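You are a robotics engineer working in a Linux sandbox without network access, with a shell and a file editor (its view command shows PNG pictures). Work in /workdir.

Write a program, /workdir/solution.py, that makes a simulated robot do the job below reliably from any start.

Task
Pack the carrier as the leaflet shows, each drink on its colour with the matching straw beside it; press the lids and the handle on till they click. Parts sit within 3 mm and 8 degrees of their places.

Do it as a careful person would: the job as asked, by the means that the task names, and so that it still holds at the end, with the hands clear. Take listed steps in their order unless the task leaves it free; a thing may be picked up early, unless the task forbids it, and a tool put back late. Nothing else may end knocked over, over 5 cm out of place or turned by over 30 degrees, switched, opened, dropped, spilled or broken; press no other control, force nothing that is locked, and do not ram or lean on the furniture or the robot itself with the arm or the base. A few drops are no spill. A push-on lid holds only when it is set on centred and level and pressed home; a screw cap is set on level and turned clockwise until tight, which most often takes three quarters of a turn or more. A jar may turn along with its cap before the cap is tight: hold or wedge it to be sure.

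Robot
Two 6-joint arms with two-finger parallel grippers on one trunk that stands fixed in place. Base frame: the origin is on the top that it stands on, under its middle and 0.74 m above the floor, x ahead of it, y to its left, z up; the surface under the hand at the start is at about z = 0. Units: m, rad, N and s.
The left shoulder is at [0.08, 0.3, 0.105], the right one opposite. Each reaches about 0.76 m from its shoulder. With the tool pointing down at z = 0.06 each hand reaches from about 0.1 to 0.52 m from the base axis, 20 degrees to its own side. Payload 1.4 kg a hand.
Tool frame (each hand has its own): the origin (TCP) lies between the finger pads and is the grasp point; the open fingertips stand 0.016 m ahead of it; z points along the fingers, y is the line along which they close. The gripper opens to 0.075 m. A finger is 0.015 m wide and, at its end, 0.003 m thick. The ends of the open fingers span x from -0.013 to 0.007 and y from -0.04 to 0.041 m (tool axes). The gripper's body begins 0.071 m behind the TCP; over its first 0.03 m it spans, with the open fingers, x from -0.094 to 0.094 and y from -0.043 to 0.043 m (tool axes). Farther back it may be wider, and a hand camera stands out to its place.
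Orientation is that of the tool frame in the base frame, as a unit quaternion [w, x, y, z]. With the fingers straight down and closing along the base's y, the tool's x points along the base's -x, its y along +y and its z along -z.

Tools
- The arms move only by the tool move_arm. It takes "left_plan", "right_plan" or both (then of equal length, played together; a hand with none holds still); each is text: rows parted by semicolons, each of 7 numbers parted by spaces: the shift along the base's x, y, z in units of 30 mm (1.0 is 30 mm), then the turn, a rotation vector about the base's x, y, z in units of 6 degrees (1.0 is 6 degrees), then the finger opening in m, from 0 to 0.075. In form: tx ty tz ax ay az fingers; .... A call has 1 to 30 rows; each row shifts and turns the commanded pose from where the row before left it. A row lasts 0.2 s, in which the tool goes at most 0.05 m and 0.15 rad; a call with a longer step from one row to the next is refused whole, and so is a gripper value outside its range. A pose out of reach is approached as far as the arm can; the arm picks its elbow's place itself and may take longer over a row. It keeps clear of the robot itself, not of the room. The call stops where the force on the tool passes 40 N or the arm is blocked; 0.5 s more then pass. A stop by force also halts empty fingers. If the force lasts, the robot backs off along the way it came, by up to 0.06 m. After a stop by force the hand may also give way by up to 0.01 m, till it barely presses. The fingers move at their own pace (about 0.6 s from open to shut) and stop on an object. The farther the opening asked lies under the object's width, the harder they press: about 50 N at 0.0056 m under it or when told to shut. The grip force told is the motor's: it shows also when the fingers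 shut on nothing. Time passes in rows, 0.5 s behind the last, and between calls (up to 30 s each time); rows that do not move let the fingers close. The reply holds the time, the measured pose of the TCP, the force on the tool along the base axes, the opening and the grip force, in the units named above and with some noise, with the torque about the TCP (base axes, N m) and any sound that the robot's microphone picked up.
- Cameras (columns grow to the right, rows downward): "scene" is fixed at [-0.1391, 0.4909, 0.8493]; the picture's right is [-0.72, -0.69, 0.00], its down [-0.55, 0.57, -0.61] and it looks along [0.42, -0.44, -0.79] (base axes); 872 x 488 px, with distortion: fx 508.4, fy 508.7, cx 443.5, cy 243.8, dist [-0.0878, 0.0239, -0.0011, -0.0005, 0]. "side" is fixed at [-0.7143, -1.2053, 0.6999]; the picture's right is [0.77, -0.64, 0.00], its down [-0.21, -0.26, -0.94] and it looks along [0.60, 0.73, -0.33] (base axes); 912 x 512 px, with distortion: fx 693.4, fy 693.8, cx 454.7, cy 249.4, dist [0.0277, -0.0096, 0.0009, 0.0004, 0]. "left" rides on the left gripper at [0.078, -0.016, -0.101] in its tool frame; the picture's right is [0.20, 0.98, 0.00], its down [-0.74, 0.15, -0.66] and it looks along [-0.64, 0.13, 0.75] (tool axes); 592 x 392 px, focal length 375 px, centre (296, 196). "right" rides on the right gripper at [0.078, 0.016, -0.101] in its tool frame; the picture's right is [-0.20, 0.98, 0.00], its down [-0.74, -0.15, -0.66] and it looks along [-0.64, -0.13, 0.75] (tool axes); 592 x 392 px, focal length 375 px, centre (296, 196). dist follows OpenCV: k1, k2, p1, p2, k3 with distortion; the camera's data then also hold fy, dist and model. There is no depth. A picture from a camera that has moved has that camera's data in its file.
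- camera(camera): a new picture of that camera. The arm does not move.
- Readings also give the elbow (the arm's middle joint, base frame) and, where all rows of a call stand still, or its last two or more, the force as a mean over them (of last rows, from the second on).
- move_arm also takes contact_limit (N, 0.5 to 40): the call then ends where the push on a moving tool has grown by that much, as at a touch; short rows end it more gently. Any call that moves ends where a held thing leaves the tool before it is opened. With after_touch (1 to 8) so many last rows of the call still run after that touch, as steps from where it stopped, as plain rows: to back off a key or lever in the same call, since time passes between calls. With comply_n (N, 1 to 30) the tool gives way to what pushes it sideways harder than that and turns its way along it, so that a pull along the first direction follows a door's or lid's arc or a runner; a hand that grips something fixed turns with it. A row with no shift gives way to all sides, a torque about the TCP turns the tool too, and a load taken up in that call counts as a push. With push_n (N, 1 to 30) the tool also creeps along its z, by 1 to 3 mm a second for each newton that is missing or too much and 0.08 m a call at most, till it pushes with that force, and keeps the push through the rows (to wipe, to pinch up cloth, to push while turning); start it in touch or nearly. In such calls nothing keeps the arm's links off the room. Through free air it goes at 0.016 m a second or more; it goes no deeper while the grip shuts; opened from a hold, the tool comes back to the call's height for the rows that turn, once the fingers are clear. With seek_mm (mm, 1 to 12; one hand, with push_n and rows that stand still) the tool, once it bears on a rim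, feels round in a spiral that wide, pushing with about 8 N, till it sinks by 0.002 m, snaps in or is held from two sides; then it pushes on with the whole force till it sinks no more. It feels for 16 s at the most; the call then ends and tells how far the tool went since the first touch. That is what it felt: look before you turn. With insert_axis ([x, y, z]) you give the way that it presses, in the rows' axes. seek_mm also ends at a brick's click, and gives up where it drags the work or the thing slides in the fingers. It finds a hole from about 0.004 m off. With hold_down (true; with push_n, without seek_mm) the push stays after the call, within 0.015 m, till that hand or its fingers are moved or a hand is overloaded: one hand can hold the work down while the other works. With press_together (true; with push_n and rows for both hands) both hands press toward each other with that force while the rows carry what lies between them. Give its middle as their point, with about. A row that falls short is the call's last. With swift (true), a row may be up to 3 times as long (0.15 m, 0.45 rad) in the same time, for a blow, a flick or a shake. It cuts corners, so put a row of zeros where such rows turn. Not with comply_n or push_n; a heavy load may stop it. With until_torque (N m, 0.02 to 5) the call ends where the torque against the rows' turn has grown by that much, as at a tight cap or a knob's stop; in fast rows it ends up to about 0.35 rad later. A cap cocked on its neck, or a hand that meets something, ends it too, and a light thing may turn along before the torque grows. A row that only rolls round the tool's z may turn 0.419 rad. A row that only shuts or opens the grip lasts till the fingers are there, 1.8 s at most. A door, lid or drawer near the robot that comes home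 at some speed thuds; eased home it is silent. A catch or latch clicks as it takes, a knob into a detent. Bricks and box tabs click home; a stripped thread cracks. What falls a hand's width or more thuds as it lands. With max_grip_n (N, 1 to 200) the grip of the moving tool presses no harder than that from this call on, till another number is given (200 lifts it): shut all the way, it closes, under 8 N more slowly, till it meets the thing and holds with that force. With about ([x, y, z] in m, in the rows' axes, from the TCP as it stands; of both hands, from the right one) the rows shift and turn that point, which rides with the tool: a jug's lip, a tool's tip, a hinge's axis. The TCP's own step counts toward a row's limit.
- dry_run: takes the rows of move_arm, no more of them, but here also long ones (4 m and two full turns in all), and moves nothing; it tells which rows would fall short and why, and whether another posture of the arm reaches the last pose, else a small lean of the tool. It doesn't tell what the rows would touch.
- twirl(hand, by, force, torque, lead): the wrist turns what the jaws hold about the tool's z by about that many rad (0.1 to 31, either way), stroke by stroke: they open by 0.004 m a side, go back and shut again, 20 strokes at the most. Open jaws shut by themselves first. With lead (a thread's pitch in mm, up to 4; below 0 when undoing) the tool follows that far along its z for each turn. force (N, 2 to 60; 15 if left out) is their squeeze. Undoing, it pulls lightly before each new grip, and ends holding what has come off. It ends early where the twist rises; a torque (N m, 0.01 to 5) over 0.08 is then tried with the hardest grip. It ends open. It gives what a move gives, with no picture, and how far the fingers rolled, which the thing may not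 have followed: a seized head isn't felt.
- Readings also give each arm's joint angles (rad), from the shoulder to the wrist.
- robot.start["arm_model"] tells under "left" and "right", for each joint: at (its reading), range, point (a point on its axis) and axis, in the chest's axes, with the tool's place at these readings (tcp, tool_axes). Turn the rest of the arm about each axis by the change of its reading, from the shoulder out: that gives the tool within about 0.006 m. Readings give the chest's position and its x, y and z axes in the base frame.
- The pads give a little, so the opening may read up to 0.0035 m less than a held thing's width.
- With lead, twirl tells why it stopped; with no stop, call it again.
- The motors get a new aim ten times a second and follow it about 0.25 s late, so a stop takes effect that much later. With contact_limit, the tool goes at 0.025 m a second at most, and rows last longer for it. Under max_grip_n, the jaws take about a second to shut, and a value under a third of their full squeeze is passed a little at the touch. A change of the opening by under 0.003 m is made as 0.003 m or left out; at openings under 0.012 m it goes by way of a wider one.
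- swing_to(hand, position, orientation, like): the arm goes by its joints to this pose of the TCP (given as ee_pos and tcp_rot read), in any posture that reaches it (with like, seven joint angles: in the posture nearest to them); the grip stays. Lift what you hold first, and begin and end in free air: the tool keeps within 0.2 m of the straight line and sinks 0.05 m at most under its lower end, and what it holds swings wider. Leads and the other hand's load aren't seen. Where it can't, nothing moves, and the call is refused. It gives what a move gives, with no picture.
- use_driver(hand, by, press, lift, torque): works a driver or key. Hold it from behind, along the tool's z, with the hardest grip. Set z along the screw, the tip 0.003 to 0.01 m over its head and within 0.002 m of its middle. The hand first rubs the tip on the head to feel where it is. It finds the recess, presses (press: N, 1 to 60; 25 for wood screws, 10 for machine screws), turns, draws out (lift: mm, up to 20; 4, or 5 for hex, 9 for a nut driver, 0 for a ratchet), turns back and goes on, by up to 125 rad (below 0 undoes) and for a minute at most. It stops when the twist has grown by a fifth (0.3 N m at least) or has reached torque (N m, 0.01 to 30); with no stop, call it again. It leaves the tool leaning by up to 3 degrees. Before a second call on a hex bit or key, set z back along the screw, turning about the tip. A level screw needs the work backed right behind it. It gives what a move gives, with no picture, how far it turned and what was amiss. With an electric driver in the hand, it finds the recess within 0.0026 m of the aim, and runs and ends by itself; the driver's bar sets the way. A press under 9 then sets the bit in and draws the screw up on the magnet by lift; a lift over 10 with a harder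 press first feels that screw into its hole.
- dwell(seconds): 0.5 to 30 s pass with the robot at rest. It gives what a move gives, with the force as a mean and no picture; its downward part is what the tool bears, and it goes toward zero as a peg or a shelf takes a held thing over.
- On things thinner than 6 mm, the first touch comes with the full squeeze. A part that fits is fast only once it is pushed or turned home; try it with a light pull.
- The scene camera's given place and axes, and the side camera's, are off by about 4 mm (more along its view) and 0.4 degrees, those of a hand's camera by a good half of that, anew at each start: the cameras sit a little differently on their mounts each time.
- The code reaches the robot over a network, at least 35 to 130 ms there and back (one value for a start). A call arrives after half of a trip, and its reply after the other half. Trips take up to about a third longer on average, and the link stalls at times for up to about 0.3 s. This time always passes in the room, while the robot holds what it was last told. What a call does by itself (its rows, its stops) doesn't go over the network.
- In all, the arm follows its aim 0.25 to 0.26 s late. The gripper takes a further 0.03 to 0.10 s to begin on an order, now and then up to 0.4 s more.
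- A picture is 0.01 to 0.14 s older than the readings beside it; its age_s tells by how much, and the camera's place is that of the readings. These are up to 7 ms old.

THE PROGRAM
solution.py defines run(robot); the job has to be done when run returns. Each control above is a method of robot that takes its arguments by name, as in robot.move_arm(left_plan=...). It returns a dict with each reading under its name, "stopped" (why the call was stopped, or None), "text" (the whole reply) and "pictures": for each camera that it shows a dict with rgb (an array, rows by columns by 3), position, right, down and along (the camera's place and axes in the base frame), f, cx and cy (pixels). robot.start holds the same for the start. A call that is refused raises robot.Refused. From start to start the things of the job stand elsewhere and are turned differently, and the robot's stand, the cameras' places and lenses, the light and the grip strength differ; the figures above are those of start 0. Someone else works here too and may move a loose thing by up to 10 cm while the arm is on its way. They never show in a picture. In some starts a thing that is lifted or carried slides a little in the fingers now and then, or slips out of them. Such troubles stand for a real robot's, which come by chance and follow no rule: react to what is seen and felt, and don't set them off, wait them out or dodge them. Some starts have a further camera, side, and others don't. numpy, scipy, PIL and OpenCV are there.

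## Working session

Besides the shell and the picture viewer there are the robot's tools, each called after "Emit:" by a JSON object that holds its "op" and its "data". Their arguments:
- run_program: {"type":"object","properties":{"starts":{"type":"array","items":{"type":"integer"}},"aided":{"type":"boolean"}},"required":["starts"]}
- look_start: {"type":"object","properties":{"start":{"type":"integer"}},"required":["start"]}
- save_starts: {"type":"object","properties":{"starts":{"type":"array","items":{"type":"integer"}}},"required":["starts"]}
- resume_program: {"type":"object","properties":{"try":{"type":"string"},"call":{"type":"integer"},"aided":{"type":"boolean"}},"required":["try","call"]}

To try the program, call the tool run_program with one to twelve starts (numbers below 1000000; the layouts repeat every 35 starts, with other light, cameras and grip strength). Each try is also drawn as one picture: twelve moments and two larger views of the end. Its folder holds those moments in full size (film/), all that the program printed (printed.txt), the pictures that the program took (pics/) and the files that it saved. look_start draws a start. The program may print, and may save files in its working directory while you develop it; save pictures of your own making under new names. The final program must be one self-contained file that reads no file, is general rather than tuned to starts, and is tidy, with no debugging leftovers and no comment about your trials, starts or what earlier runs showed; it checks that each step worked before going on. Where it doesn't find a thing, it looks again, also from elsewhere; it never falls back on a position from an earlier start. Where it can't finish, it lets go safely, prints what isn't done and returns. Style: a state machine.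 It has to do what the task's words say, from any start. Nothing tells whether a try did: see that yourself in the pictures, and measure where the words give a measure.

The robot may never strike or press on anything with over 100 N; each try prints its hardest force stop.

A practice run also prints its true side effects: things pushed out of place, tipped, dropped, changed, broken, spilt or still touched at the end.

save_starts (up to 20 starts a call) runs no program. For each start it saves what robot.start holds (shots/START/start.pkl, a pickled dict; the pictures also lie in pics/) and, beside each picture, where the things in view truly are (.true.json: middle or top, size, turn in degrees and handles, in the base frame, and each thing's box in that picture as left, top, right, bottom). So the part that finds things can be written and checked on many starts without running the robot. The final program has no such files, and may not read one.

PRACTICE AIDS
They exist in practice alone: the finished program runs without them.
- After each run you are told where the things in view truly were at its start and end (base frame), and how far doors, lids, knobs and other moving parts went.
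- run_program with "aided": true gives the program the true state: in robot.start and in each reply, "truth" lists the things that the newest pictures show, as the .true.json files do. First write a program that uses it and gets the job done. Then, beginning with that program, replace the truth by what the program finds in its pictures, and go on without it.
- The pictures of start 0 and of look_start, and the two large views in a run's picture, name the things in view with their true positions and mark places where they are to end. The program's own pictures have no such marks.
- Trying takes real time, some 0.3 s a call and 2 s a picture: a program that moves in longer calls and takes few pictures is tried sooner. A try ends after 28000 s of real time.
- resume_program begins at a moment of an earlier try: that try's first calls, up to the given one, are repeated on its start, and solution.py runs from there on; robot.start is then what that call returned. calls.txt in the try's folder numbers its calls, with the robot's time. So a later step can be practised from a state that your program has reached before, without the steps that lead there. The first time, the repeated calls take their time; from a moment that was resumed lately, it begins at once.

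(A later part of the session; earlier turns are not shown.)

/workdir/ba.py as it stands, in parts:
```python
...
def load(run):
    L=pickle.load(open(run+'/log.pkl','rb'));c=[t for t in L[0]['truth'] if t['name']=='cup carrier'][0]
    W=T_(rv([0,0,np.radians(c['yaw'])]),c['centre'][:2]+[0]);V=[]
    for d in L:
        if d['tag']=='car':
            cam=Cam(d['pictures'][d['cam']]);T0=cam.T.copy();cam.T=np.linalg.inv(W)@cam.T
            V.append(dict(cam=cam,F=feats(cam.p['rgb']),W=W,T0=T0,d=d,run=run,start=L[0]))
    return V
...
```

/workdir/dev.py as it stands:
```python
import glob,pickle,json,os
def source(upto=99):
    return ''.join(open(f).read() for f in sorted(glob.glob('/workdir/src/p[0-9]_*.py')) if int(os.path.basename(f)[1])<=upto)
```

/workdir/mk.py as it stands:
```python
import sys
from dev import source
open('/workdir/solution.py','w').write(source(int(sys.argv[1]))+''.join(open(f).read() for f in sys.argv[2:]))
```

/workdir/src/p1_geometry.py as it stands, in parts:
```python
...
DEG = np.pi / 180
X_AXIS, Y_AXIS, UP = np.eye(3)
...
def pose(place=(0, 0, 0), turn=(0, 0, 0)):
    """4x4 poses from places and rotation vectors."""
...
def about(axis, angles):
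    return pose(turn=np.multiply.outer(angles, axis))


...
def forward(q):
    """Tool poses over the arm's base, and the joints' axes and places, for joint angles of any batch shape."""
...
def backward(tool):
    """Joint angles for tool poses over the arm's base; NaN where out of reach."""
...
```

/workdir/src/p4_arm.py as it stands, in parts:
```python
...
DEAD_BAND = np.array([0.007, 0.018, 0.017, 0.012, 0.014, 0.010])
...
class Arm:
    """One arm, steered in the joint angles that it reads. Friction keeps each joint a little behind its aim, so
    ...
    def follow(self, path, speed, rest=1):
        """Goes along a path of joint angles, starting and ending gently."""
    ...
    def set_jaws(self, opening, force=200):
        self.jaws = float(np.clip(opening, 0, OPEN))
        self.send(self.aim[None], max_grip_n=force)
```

Emit:
{"op": "run_program", "data": {"starts": [2]}}

```text
start 2: the program crashed; ended at 125 s after 99 calls; force stops 0; side effects: none; picture: runs/008_start2/film.png
truly, at the start (base frame, m): cup carrier middle [0.342, 0.084, 0.022], turned 171.0 degrees; jelly drink middle [0.245, 0.293, 0.046], turned -85.0 degrees; wide straw middle [0.47, -0.285, 0.078], turned -90.0 degrees; jelly drink middle [0.321, 0.415, 0.046], turned -85.0 degrees; wide straw middle [0.47, -0.195, 0.078], turned -90.0 degrees; jelly drink middle [0.33, 0.3, 0.046], turned -85.0 degrees; wide straw middle [0.47, -0.33, 0.078], turned -90.0 degrees; jelly drink middle [0.236, 0.408, 0.046], turned -85.0 degrees; wide straw middle [0.47, -0.24, 0.078], turned -90.0 degrees; tall ice pack middle [0.416, 0.422, 0.038], turned -85.0 degrees; syrup bottle middle [0.425, 0.308, 0.039], turned -85.0 degrees; drink lid middle [0.265, -0.207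, 0.014], turned -90.0 degrees; drink lid middle [0.265, -0.295, 0.014], turned -90.0 degrees; drink lid middle [0.36, -0.207, 0.014], turned -90.0 degrees; drink lid middle [0.36, -0.295, 0.014], turned -90.0 degrees; carrier handle middle [0.38, -0.38, 0.074], turned -90.0 degrees
truly, at the end (base frame, m): cup carrier middle [0.342, 0.084, 0.022], turned 171.0 degrees; jelly drink middle [0.245, 0.293, 0.046], turned -85.0 degrees; wide straw middle [0.47, -0.285, 0.078], turned -90.0 degrees; jelly drink middle [0.321, 0.415, 0.046], turned -85.0 degrees; wide straw middle [0.47, -0.195, 0.078], turned -90.0 degrees; jelly drink middle [0.33, 0.3, 0.046], turned -85.0 degrees; wide straw middle [0.47, -0.33, 0.078], turned -90.0 degrees; jelly drink middle [0.236, 0.408, 0.046], turned -85.0 degrees; wide straw middle [0.47, -0.24, 0.078], turned -90.0 degrees; tall ice pack middle [0.416, 0.422, 0.038], turned -85.0 degrees; syrup bottle middle [0.425, 0.308, 0.039], turned -85.0 degrees; drink lid middle [0.265, -0.207, 0.014], turned -90.0 degrees; drink lid middle [0.265, -0.295, 0.014], turned -90.0 degrees; drink lid middle [0.36, -0.207, 0.014], turned -90.0 degrees; drink lid middle [0.36, -0.295, 0.014], turned -90.0 degrees; carrier handle middle [0.38, -0.38, 0.074], turned -90.0 degrees
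  1.  -6.8  8.2  1.5  1. ] [ 4.  19.7 10.9 12.2  8.6 10.4]
['3.3', '1.7', '1.5', '2.1', '1.1'] [-0.   0.4 -5.9  0.4 -0.6  3.7] [ 2.3  1.  -6.   4.2  1.1  1. ] [ 4.5 19.7 10.2 12.8  8.5 10.4]
   down [ 1.  -0.8  0.9] [ -0.7   5.7 -11.9   6.6   2.7  -3.6]
['7.9', '0.5', '0.9', '0.7', '1.6'] [-3.9 -8.1 -4.1  2.3  2.6 -3.2] [-4.5 -6.1 -8.   3.1  5.6  2.3] [ 4.9 17.  11.6 13.1  7.  10.8]
['5.6', '4.6', '2.6', '2.4', '2.2'] [ 1.3 -0.7  5.9 -4.7 -2.2  4.8] [-2.4 -1.8 -5.8  5.4  1.6  2.2] [ 3.5 16.5 13.1 13.9  8.5 10.8]
   down [-0.1  0.3  0.7] [ 0.3 -1.2 -1.7  3.5  0.   0.1]
['3.2', '2.9', '1.2', '2.6', '1.2'] [ 2.4  0.8 -0.9 -1.6 -2.9  0.6] [ 1.3 -6.3 -5.5  5.   1.8  1.4] [ 3.5 18.  14.5 13.8  8.5 11.3]
['6.0', '1.6', '1.1', '0.9', '1.6'] [-1.3  0.3 -0.5 -3.3 -0.9 -1.5] [ 2.4 -6.4 -3.1 -0.6  1.9  0.3] [ 3.5 18.  13.5 14.   8.5 10.9]
   down [-0.1 -0.6  2.1] [-1.  -6.8  3.3 -5.1  0.8 -5.5]
press 0 0
30 [ 2.1 -1.3 37.5] [-4.7 15.2  9.5 -6.4  5.4  2.1] [ 0.9 -0.5  2. ]
22 [ 2.5 -1.3 31.3] [-5.3 22.2  6.5 -4.3  5.1  2. ] [-0.  -0.1  2.2]
14 [ 2.9 -2.3 22.9] [-4.3 19.4  9.4 -3.8  4.7  2.9] [0.4 0.1 2.4]
6 [ 2.2 -1.5 17.4] [ -4.2  23.1  13.3 -15.4   4.7   2.9] [-0.4  0.3  3.6]
-2 [ 2.7 -1.3 17. ] [ -5.8  32.6  29.5 -40.4   4.9   2.9] [ 1.5 -1.8  8.3]
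-10 [ 2.6 -1.6 16.6] [ -4.5  42.7  45.1 -65.5   3.5   3.1] [ 2.7 -3.5 13.6]
-18 [ 2.4 -1.7 16.2] [ -3.6  58.7  51.6 -83.    3.    3. ] [ 2.6 -3.2 16.6]
-26 [ 1.9 -1.9 15.7] [  -2.5   71.5   62.6 -106.     3.5    3.1] [ 2.4 -2.4 20.3]
-34 [ 1.8 -1.9 15.3] [  -2.4   90.5   64.9 -120.7    3.6    3.1] [ 1.4 -1.8 23.7]
-42 [ 1.1 -1.8 14.4] [  -1.2  106.8   68.9 -139.     3.7    3.1] [ 1.2 -1.  26.6]
Traceback (most recent call last):
  File "solution.py", line 634, in run
    tag='m';a.follow([Q(np.add(p,[0,0,.1]),l,d)],.1)
            ~~~~~~~~^^^^^^^^^^^^^^^^^^^^^^^^^^^^^^^^
  File "solution.py", line 580, in follow
    self.send(np.array(aims + aims[-1:] * rest))
    ~~~~~~~~~^^^^^^^^^^^^^^^^^^^^^^^^^^^^^^^^^^^
  File "solution.py", line 607, in send
    try:_send(aims,**k)
        ~~~~~^^^^^^^^^^
  File "solution.py", line 555, in send
    raise Blocked(f"the {self.side} arm refused a move: {refusal}") from None
<run_path>.Blocked: the right arm refused a move: row 1 steps farther than a row can; nothing moved
```

```bash
cd /workdir && head -21 runs/008_start2/printed.txt; tail -n 6 runs/008_start2/calls.txt | cut -c1-400; sed -n 6,12p runs/008_start2/calls.txt | cut -c1-300
```

```text
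['4.2', '3.8', '2.7', '2.6', '2.8'] [-1.4  0.7  6.4 -4.5  5.5  0.7] [-2.3 -2.  -4.  -5.8  4.2  0.4] [ 4.1 17.6 11.6 11.8 11.2  9.2]
['3.8', '0.9', '1.4', '1.1', '0.6'] [ 0.4  0.  -2.5  0.3 -1.3  0.6] [ 1.3 -6.5 -4.3 -4.9 -0.9  0.4] [ 5.3 19.1 13.5 11.7 10.   9.2]
   down [-0.3 -0.6 -0.3] [-0.7 -4.6  8.7 -9.6 -1.8 -0.7]
['2.9', '2.3', '0.6', '1.7', '1.0'] [-2.2  0.7 -0.3  2.  -0.4  3. ] [-1.4 -3.3 -4.6  5.7 -0.3  1.2] [ 3.5 20.2 13.5 13.4 10.2 10.5]
['5.6', '1.5', '1.5', '3.2', '1.0'] [ 1.3  1.  -4.6 -2.2 -0.4  0.6] [  0.2  -0.5 -14.1   3.7  -0.5   4.9] [ 3.5 19.2 12.1 12.9 10.3 10.4]
   down [ 3.4 -1.8  3.2] [  1.7   3.8 -14.6  -0.3  -0.7   3.3]
['1.9', '2.3', '1.0', '1.4', '1.4'] [ 1.3  0.3  4.8 -3.3  0.4  3.3] [ -1.4   1.3 -10.    2.4   3.8   1.8] [ 3.5 20.6 12.1 12.8  9.   9.2]
['2.9', '0.5', '1.9', '2.1', '2.0'] [-0.6 -0.7 -1.3  1.4 -3.5 -1.7] [  0.3  -0.4 -11.1   6.    2.2   2.4] [ 3.5 19.7 12.2 12.3  7.8 10.3]
   down [ 1.5 -0.7  3.5] [  1.7   1.2 -14.4   8.   -1.5  -0.3]
['7.1', '0.5', '1.0', '1.8', '2.6'] [-1.6 -1.3  2.3 -3.5  1.1 -1.4] [-3.9  1.6 -9.5  3.8  4.1  2.4] [ 4.9 15.2 11.5 11.3  7.8 10.3]
['2.9', '2.0', '2.7', '2.6', '1.5'] [-1.3  0.6 -2.6 -0.6 -1.   0.5] [-2.2 -2.5 -3.3  1.8  1.2  2.8] [ 4.4 16.6 14.9 12.2  8.7 10.4]
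   down [-1.9  0.7 -0.1] [-2.8 -3.8  3.6  3.4  0.5 -0.6]
['4.1', '1.7', '1.6', '2.1', '2.8'] [-1.7 -1.6 -7.3  1.9  0.3  1.8] [ 0.6  1.  -6.8  8.2  1.5  1. ] [ 4.  19.7 10.9 12.2  8.6 10.4]
['3.3', '1.7', '1.5', '2.1', '1.1'] [-0.   0.4 -5.9  0.4 -0.6  3.7] [ 2.3  1.  -6.   4.2  1.1  1. ] [ 4.5 19.7 10.2 12.8  8.5 10.4]
   down [ 1.  -0.8  0.9] [ -0.7   5.7 -11.9   6.6   2.7  -3.6]
['7.9', '0.5', '0.9', '0.7', '1.6'] [-3.9 -8.1 -4.1  2.3  2.6 -3.2] [-4.5 -6.1 -8.   3.1  5.6  2.3] [ 4.9 17.  11.6 13.1  7.  10.8]
['5.6', '4.6', '2.6', '2.4', '2.2'] [ 1.3 -0.7  5.9 -4.7 -2.2  4.8] [-2.4 -1.8 -5.8  5.4  1.6  2.2] [ 3.5 16.5 13.1 13.9  8.5 10.8]
   down [-0.1  0.3  0.7] [ 0.3 -1.2 -1.7  3.5  0.   0.1]
['3.2', '2.9', '1.2', '2.6', '1.2'] [ 2.4  0.8 -0.9 -1.6 -2.9  0.6] [ 1.3 -6.3 -5.5  5.   1.8  1.4] [ 3.5 18.  14.5 13.8  8.5 11.3]
['6.0', '1.6', '1.1', '0.9', '1.6'] [-1.3  0.3 -0.5 -3.3 -0.9 -1.5] [ 2.4 -6.4 -3.1 -0.6  1.9  0.3] [ 3.5 18.  13.5 14.   8.5 10.9]
   down [-0.1 -0.6  2.1] [-1.  -6.8  3.3 -5.1  0.8 -5.5]
93 118.9 s move_arm
94 120.1 s move_arm
95 121.3 s move_arm
96 122.5 s move_arm
97 123.7 s move_arm
98 124.8 s move_arm
6 11.9 s move_arm
7 12.8 s move_arm
8 14.0 s move_arm
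9 15.0 s move_arm
10 16.0 s move_arm
11 16.9 s move_arm
12 17.9 s move_arm
```

```bash
cd /workdir && cat > e5.py <<'EOF'
import pickle
def run(robot):
    np.set_printoptions(precision=1,suppress=True,linewidth=200)
    a=Arm(robot,'right');log=[]
    _send=a.send
    def send(aims,**k):
        q0=a.q.copy()
        try:_send(aims,**k)
        finally: log.append(dict(tag=tag,q0=q0,aim=np.array(aims)[-1],q=a.q.copy(),F=a.force.copy(),n=len(aims),text=a.heard));a.heard='';pickle.dump(log,open('log.pkl','wb'))
    a.send=send
    def Q(p,lean,daz=0):
        p=np.array(p)-a.base;az=np.arctan2(p[1],p[0])+daz*DEG
        return backward(pose(p)@about(UP,az)@about(Y_AXIS,np.pi-lean*DEG))
    tag='m';p0=forward(a.q)[0][:3,3]+a.base
    T=forward(a.q)[0];T[:3,3]+=[-.02,0,.03];a.follow([backward(T)],.1)
    a.follow([Q([p0[0],p0[1],.27],30),Q([.3,-.55,.27],30),Q([.36,-.6,.15],20)],.15)
    q=Q([.36,-.6,.15],20);tag='m';a.send((q-.03)[None]);a.send(np.array([q-.02,q-.01,q]));x=0
    for d in [.001]*16+[0]*3+[-.002]*30+[0]*3+[.005]*14+[0]*3:
        x+=d;tag='ramp';a.send((q+x)[None])
    rng=np.random.default_rng(0)
    for half in(1,2,3):
      for i in range(4):
        g=q+rng.normal(size=6)*.01;n=12//half+2
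        amp=np.linspace(1.6,.5,n)*(-1)**np.arange(n);tag='dither%d'%half
        a.send(np.array([g+DEAD_BAND*k*(1.6 if half==1 else 1.1) for k in np.repeat(amp,half)]+[g]))
    a.set_jaws(0)
    for p,l,d in(([.42,-.58,0],30,0),([.36,-.6,0],25,70)):
        tag='m';a.follow([Q(np.add(p,[0,0,.1]),l,d),Q(np.add(p,[0,0,.04]),l,d)],.1);print('press',l,d)
        for z in np.arange(.022,-.06,-.008):
            tag='p';a.send(np.array([Q(np.add(p,[0,0,z]),l,d)]*3));print('%.0f'%(z*1000),(forward(a.q)[0][:3,3]+a.base-p)*1000,(a.aim-a.q)*1000,a.force)
            if a.force[2]>25:break
        tag='m';a.send(np.linspace(a.aim,a.q,5));a.follow([Q(np.add(p,[0,0,.1]),l,d)],.1)
    p=np.array([.3,-.58,0]);a.follow([Q(p+[0,0,.05],0)],.1)
    try: tag='x';a.send(np.array([Q(p+[0,0,z],0) for z in np.arange(.04,-.06,-.01)]),contact_limit=10)
    except Blocked as e: print(e)
    print((forward(a.q)[0][:3,3]+a.base-p)*1000,a.force)
    for dz in(.03,.06):
        T=forward(a.aim)[0];T[2,3]+=dz/2;a.send(np.array([backward(T)]*3));print((forward(a.q)[0][:3,3]+a.base-p)*1000,(a.aim-a.q)*1000,a.force)
EOF
python mk.py 4 e5.py
```

```text
(no output)
```

Emit:
{"op": "run_program", "data": {"starts": [2], "aided": true}}

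```text
start 2: the program crashed; ended at 63 s after 74 calls; force stops 0; side effects: none; picture: runs/009_start2/film.png
truly, at the start (base frame, m): cup carrier middle [0.342, 0.084, 0.022], turned 171.0 degrees; jelly drink middle [0.245, 0.293, 0.046], turned -85.0 degrees; wide straw middle [0.47, -0.285, 0.078], turned -90.0 degrees; jelly drink middle [0.321, 0.415, 0.046], turned -85.0 degrees; wide straw middle [0.47, -0.195, 0.078], turned -90.0 degrees; jelly drink middle [0.33, 0.3, 0.046], turned -85.0 degrees; wide straw middle [0.47, -0.33, 0.078], turned -90.0 degrees; jelly drink middle [0.236, 0.408, 0.046], turned -85.0 degrees; wide straw middle [0.47, -0.24, 0.078], turned -90.0 degrees; tall ice pack middle [0.416, 0.422, 0.038], turned -85.0 degrees; syrup bottle middle [0.425, 0.308, 0.039], turned -85.0 degrees; drink lid middle [0.265, -0.207, 0.014], turned -90.0 degrees; drink lid middle [0.265, -0.295, 0.014], turned -90.0 degrees; drink lid middle [0.36, -0.207, 0.014], turned -90.0 degrees; drink lid middle [0.36, -0.295, 0.014], turned -90.0 degrees; carrier handle middle [0.38, -0.38, 0.074], turned -90.0 degrees
truly, at the end (base frame, m): cup carrier middle [0.342, 0.084, 0.022], turned 171.0 degrees; jelly drink middle [0.245, 0.293, 0.046], turned -85.0 degrees; wide straw middle [0.47, -0.285, 0.078], turned -90.0 degrees; jelly drink middle [0.321, 0.415, 0.046], turned -85.0 degrees; wide straw middle [0.47, -0.195, 0.078], turned -90.0 degrees; jelly drink middle [0.33, 0.3, 0.046], turned -85.0 degrees; wide straw middle [0.47, -0.33, 0.078], turned -90.0 degrees; jelly drink middle [0.236, 0.408, 0.046], turned -85.0 degrees; wide straw middle [0.47, -0.24, 0.078], turned -90.0 degrees; tall ice pack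 middle [0.416, 0.422, 0.038], turned -85.0 degrees; syrup bottle middle [0.425, 0.308, 0.039], turned -85.0 degrees; drink lid middle [0.265, -0.207, 0.014], turned -90.0 degrees; drink lid middle [0.265, -0.295, 0.014], turned -90.0 degrees; drink lid middle [0.36, -0.207, 0.014], turned -90.0 degrees; drink lid middle [0.36, -0.295, 0.014], turned -90.0 degrees; carrier handle middle [0.38, -0.38, 0.074], turned -90.0 degrees
Traceback (most recent call last):
  File "solution.py", line 624, in run
    a.send(np.array([g+DEAD_BAND*k*(1.6 if half==1 else 1.1) for k in np.repeat(amp,half)]+[g]))
    ~~~~~~^^^^^^^^^^^^^^^^^^^^^^^^^^^^^^^^^^^^^^^^^^^^^^^^^^^^^^^^^^^^^^^^^^^^^^^^^^^^^^^^^^^^^^
  File "solution.py", line 607, in send
    try:_send(aims,**k)
        ~~~~~^^^^^^^^^^
  File "solution.py", line 555, in send
    raise Blocked(f"the {self.side} arm refused a move: {refusal}") from None
<run_path>.Blocked: the right arm refused a move: row 2 steps farther than a row can; nothing moved
```

```bash
cd /workdir && python - <<'EOF'
import pickle,numpy as np
L=[d for d in pickle.load(open('runs/009_start2/log.pkl','rb')) if d['tag']=='ramp']
a0=L[0]['aim']-.001
print('aim',' '.join('%3.0f'%((d['aim']-a0)[0]*1000) for d in L))
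for j in range(6): print('q%d '%(j+1),' '.join('%3.0f'%((d['q']-a0)[j]*1000) for d in L))
for j in range(6): print('l%d '%(j+1),' '.join('%3.0f'%((d['aim']-d['q'])[j]*1000) for d in L))
EOF
```

```text
aim   1   2   3   4   5   6   7   8   9  10  11  12  13  14  15  16  16  16  16  14  12  10   8   6   4   2   0  -2  -4  -6  -8 -10 -12 -14 -16 -18 -20 -22 -24 -26 -28 -30 -32 -34 -36 -38 -40 -42 -44 -44 -44 -44 -39 -34 -29 -24 -19 -14  -9  -4   1   6  11  16  21  26  26  26  26
q1   -5  -4  -3  -3  -2   2   2   2   3   6   7   7   7   7   7   7   8   8   8   8   8   7   5   5   2   3   3   2   1   0  -1  -2  -4  -7  -8 -10 -12 -13 -16 -17 -23 -25 -28 -31 -31 -33 -33 -36 -37 -36 -36 -36 -36 -33 -32 -31 -28 -21 -18  -9  -4   3   7  10  14  21  20  20  20
q2   -4  -4  -4  -4  -4  -4  -4  -4  -4  -3   1   1   0   0   3   5   5   5   5   5   4   5   5   4   4   4   4   4   4   3   3   3   3   3   3   2   3   3   1  -2  -2  -2  -7  -6  -6 -16 -16 -16 -16 -17 -17 -17 -17 -17 -17 -17 -16 -16 -15 -14 -15 -14  -6  -1   0  15  14  15  14
q3   -8  -8  -7  -7  -7  -6   1   0   4   4   4   4   7   7   8   7   7   7   7   7   8   9   9   9   9   8   9   8   4   4   4   4   4  -7  -7 -10 -11 -14 -15 -14 -17 -28 -30 -31 -35 -35 -34 -35 -35 -35 -35 -35 -35 -35 -35 -33 -32 -30 -23 -12   2   2   2   4   8  12  16  16  17
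q4   -8  -8  -7  -1   2   1   1   2   1   2   7   7   7   7  10  15  15  14  15  14  14  14  13  12  11  11   9   9   4   3   3  -0  -3  -3  -3  -3  -9  -9 -14 -15 -15 -15 -21 -22 -21 -31 -32 -31 -32 -32 -32 -33 -33 -34 -34 -34 -34 -22 -19 -19 -19 -10   1   2   4  19  20  20  20
q5  -10  -7  -9  -7  -7  -7  -7  -2  -2  -4  -3  -0   2   4   4   4   4   4   4   4   4   4   4   4   3   2   2   2   2  -0   0  -3  -5  -5 -10  -9 -12 -12 -12 -16 -16 -19 -19 -19 -24 -24 -29 -31 -36 -38 -38 -38 -36 -36 -35 -33 -29 -28 -16 -12  -9  -7  -3   5  11  14  15  15  15
q6   -7  -7  -7  -7  -5  -3  -2  -2  -2  -0   2   2   3   3   3   3   3   3   3   3   3   3   3   3   3   3   2   2   2  -0   0  -5  -5  -5  -9 -12 -12 -12 -17 -17 -23 -24 -26 -31 -31 -33 -33 -33 -37 -38 -38 -38 -37 -37 -37 -35 -33 -24 -23 -14  -9  -3   2   9   9  16  16  16  16
l1    6   6   6   7   7   4   5   6   6   4   4   5   6   7   8   9   8   8   8   6   4   3   3   1   2  -1  -3  -4  -5  -6  -7  -8  -8  -7  -8  -8  -8  -9  -8  -9  -5  -5  -4  -3  -5  -5  -7  -6  -7  -8  -8  -8  -3  -1   3   7   9   7   9   5   5   3   4   6   7   5   6   6   6
l2    5   6   7   8   9  10  11  12  13  13  10  11  13  14  12  11  11  11  11   9   8   5   3   2  -0  -2  -4  -6  -8  -9 -11 -13 -15 -17 -19 -20 -23 -25 -25 -24 -26 -28 -25 -28 -30 -22 -24 -26 -28 -27 -27 -27 -22 -17 -12  -7  -3   2   6  10  16  20  17  17  21  11  12  11  12
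l3    9  10  10  11  12  12   6   8   5   6   7   8   6   7   7   9   9   9   9   7   4   1  -1  -3  -5  -6  -9 -10  -8 -10 -12 -14 -16  -7  -9  -8  -9  -8  -9 -12 -11  -2  -2  -3  -1  -3  -6  -7  -9  -9  -9  -9  -4   1   6   9  13  16  14   8  -1   4   9  12  13  14  10  10   9
l4    9  10  10   5   3   5   6   6   8   8   4   5   6   7   5   1   1   2   1  -0  -2  -4  -5  -6  -7  -9  -9 -11  -8  -9 -11 -10  -9 -11 -13 -15 -11 -13 -10 -11 -13 -15 -11 -12 -15  -7  -8 -11 -12 -12 -12 -11  -6   0   5  10  15   8  10  15  20  16  10  14  17   7   6   6   6
l5   11   9  12  11  12  13  14  10  11  14  14  12  11  10  11  12  12  12  12  10   8   6   4   2   1   0  -2  -4  -6  -6  -8  -7  -7  -9  -6  -9  -8 -10 -12 -10 -12 -11 -13 -15 -12 -14 -11 -11  -8  -6  -6  -6  -3   2   6   9  10  14   7   8  10  13  14  11  10  12  11  11  11
l6    8   9  10  11  10   9   9  10  11  10   9  10  10  11  12  13  13  13  13  11   9   7   5   3   1  -1  -2  -4  -6  -6  -8  -5  -7  -9  -7  -6  -8 -10  -7  -9  -5  -6  -6  -3  -5  -5  -7  -9  -7  -6  -6  -6  -2   3   8  11  14  10  14  10  10   9   9   7  12  10  10  10  10
```

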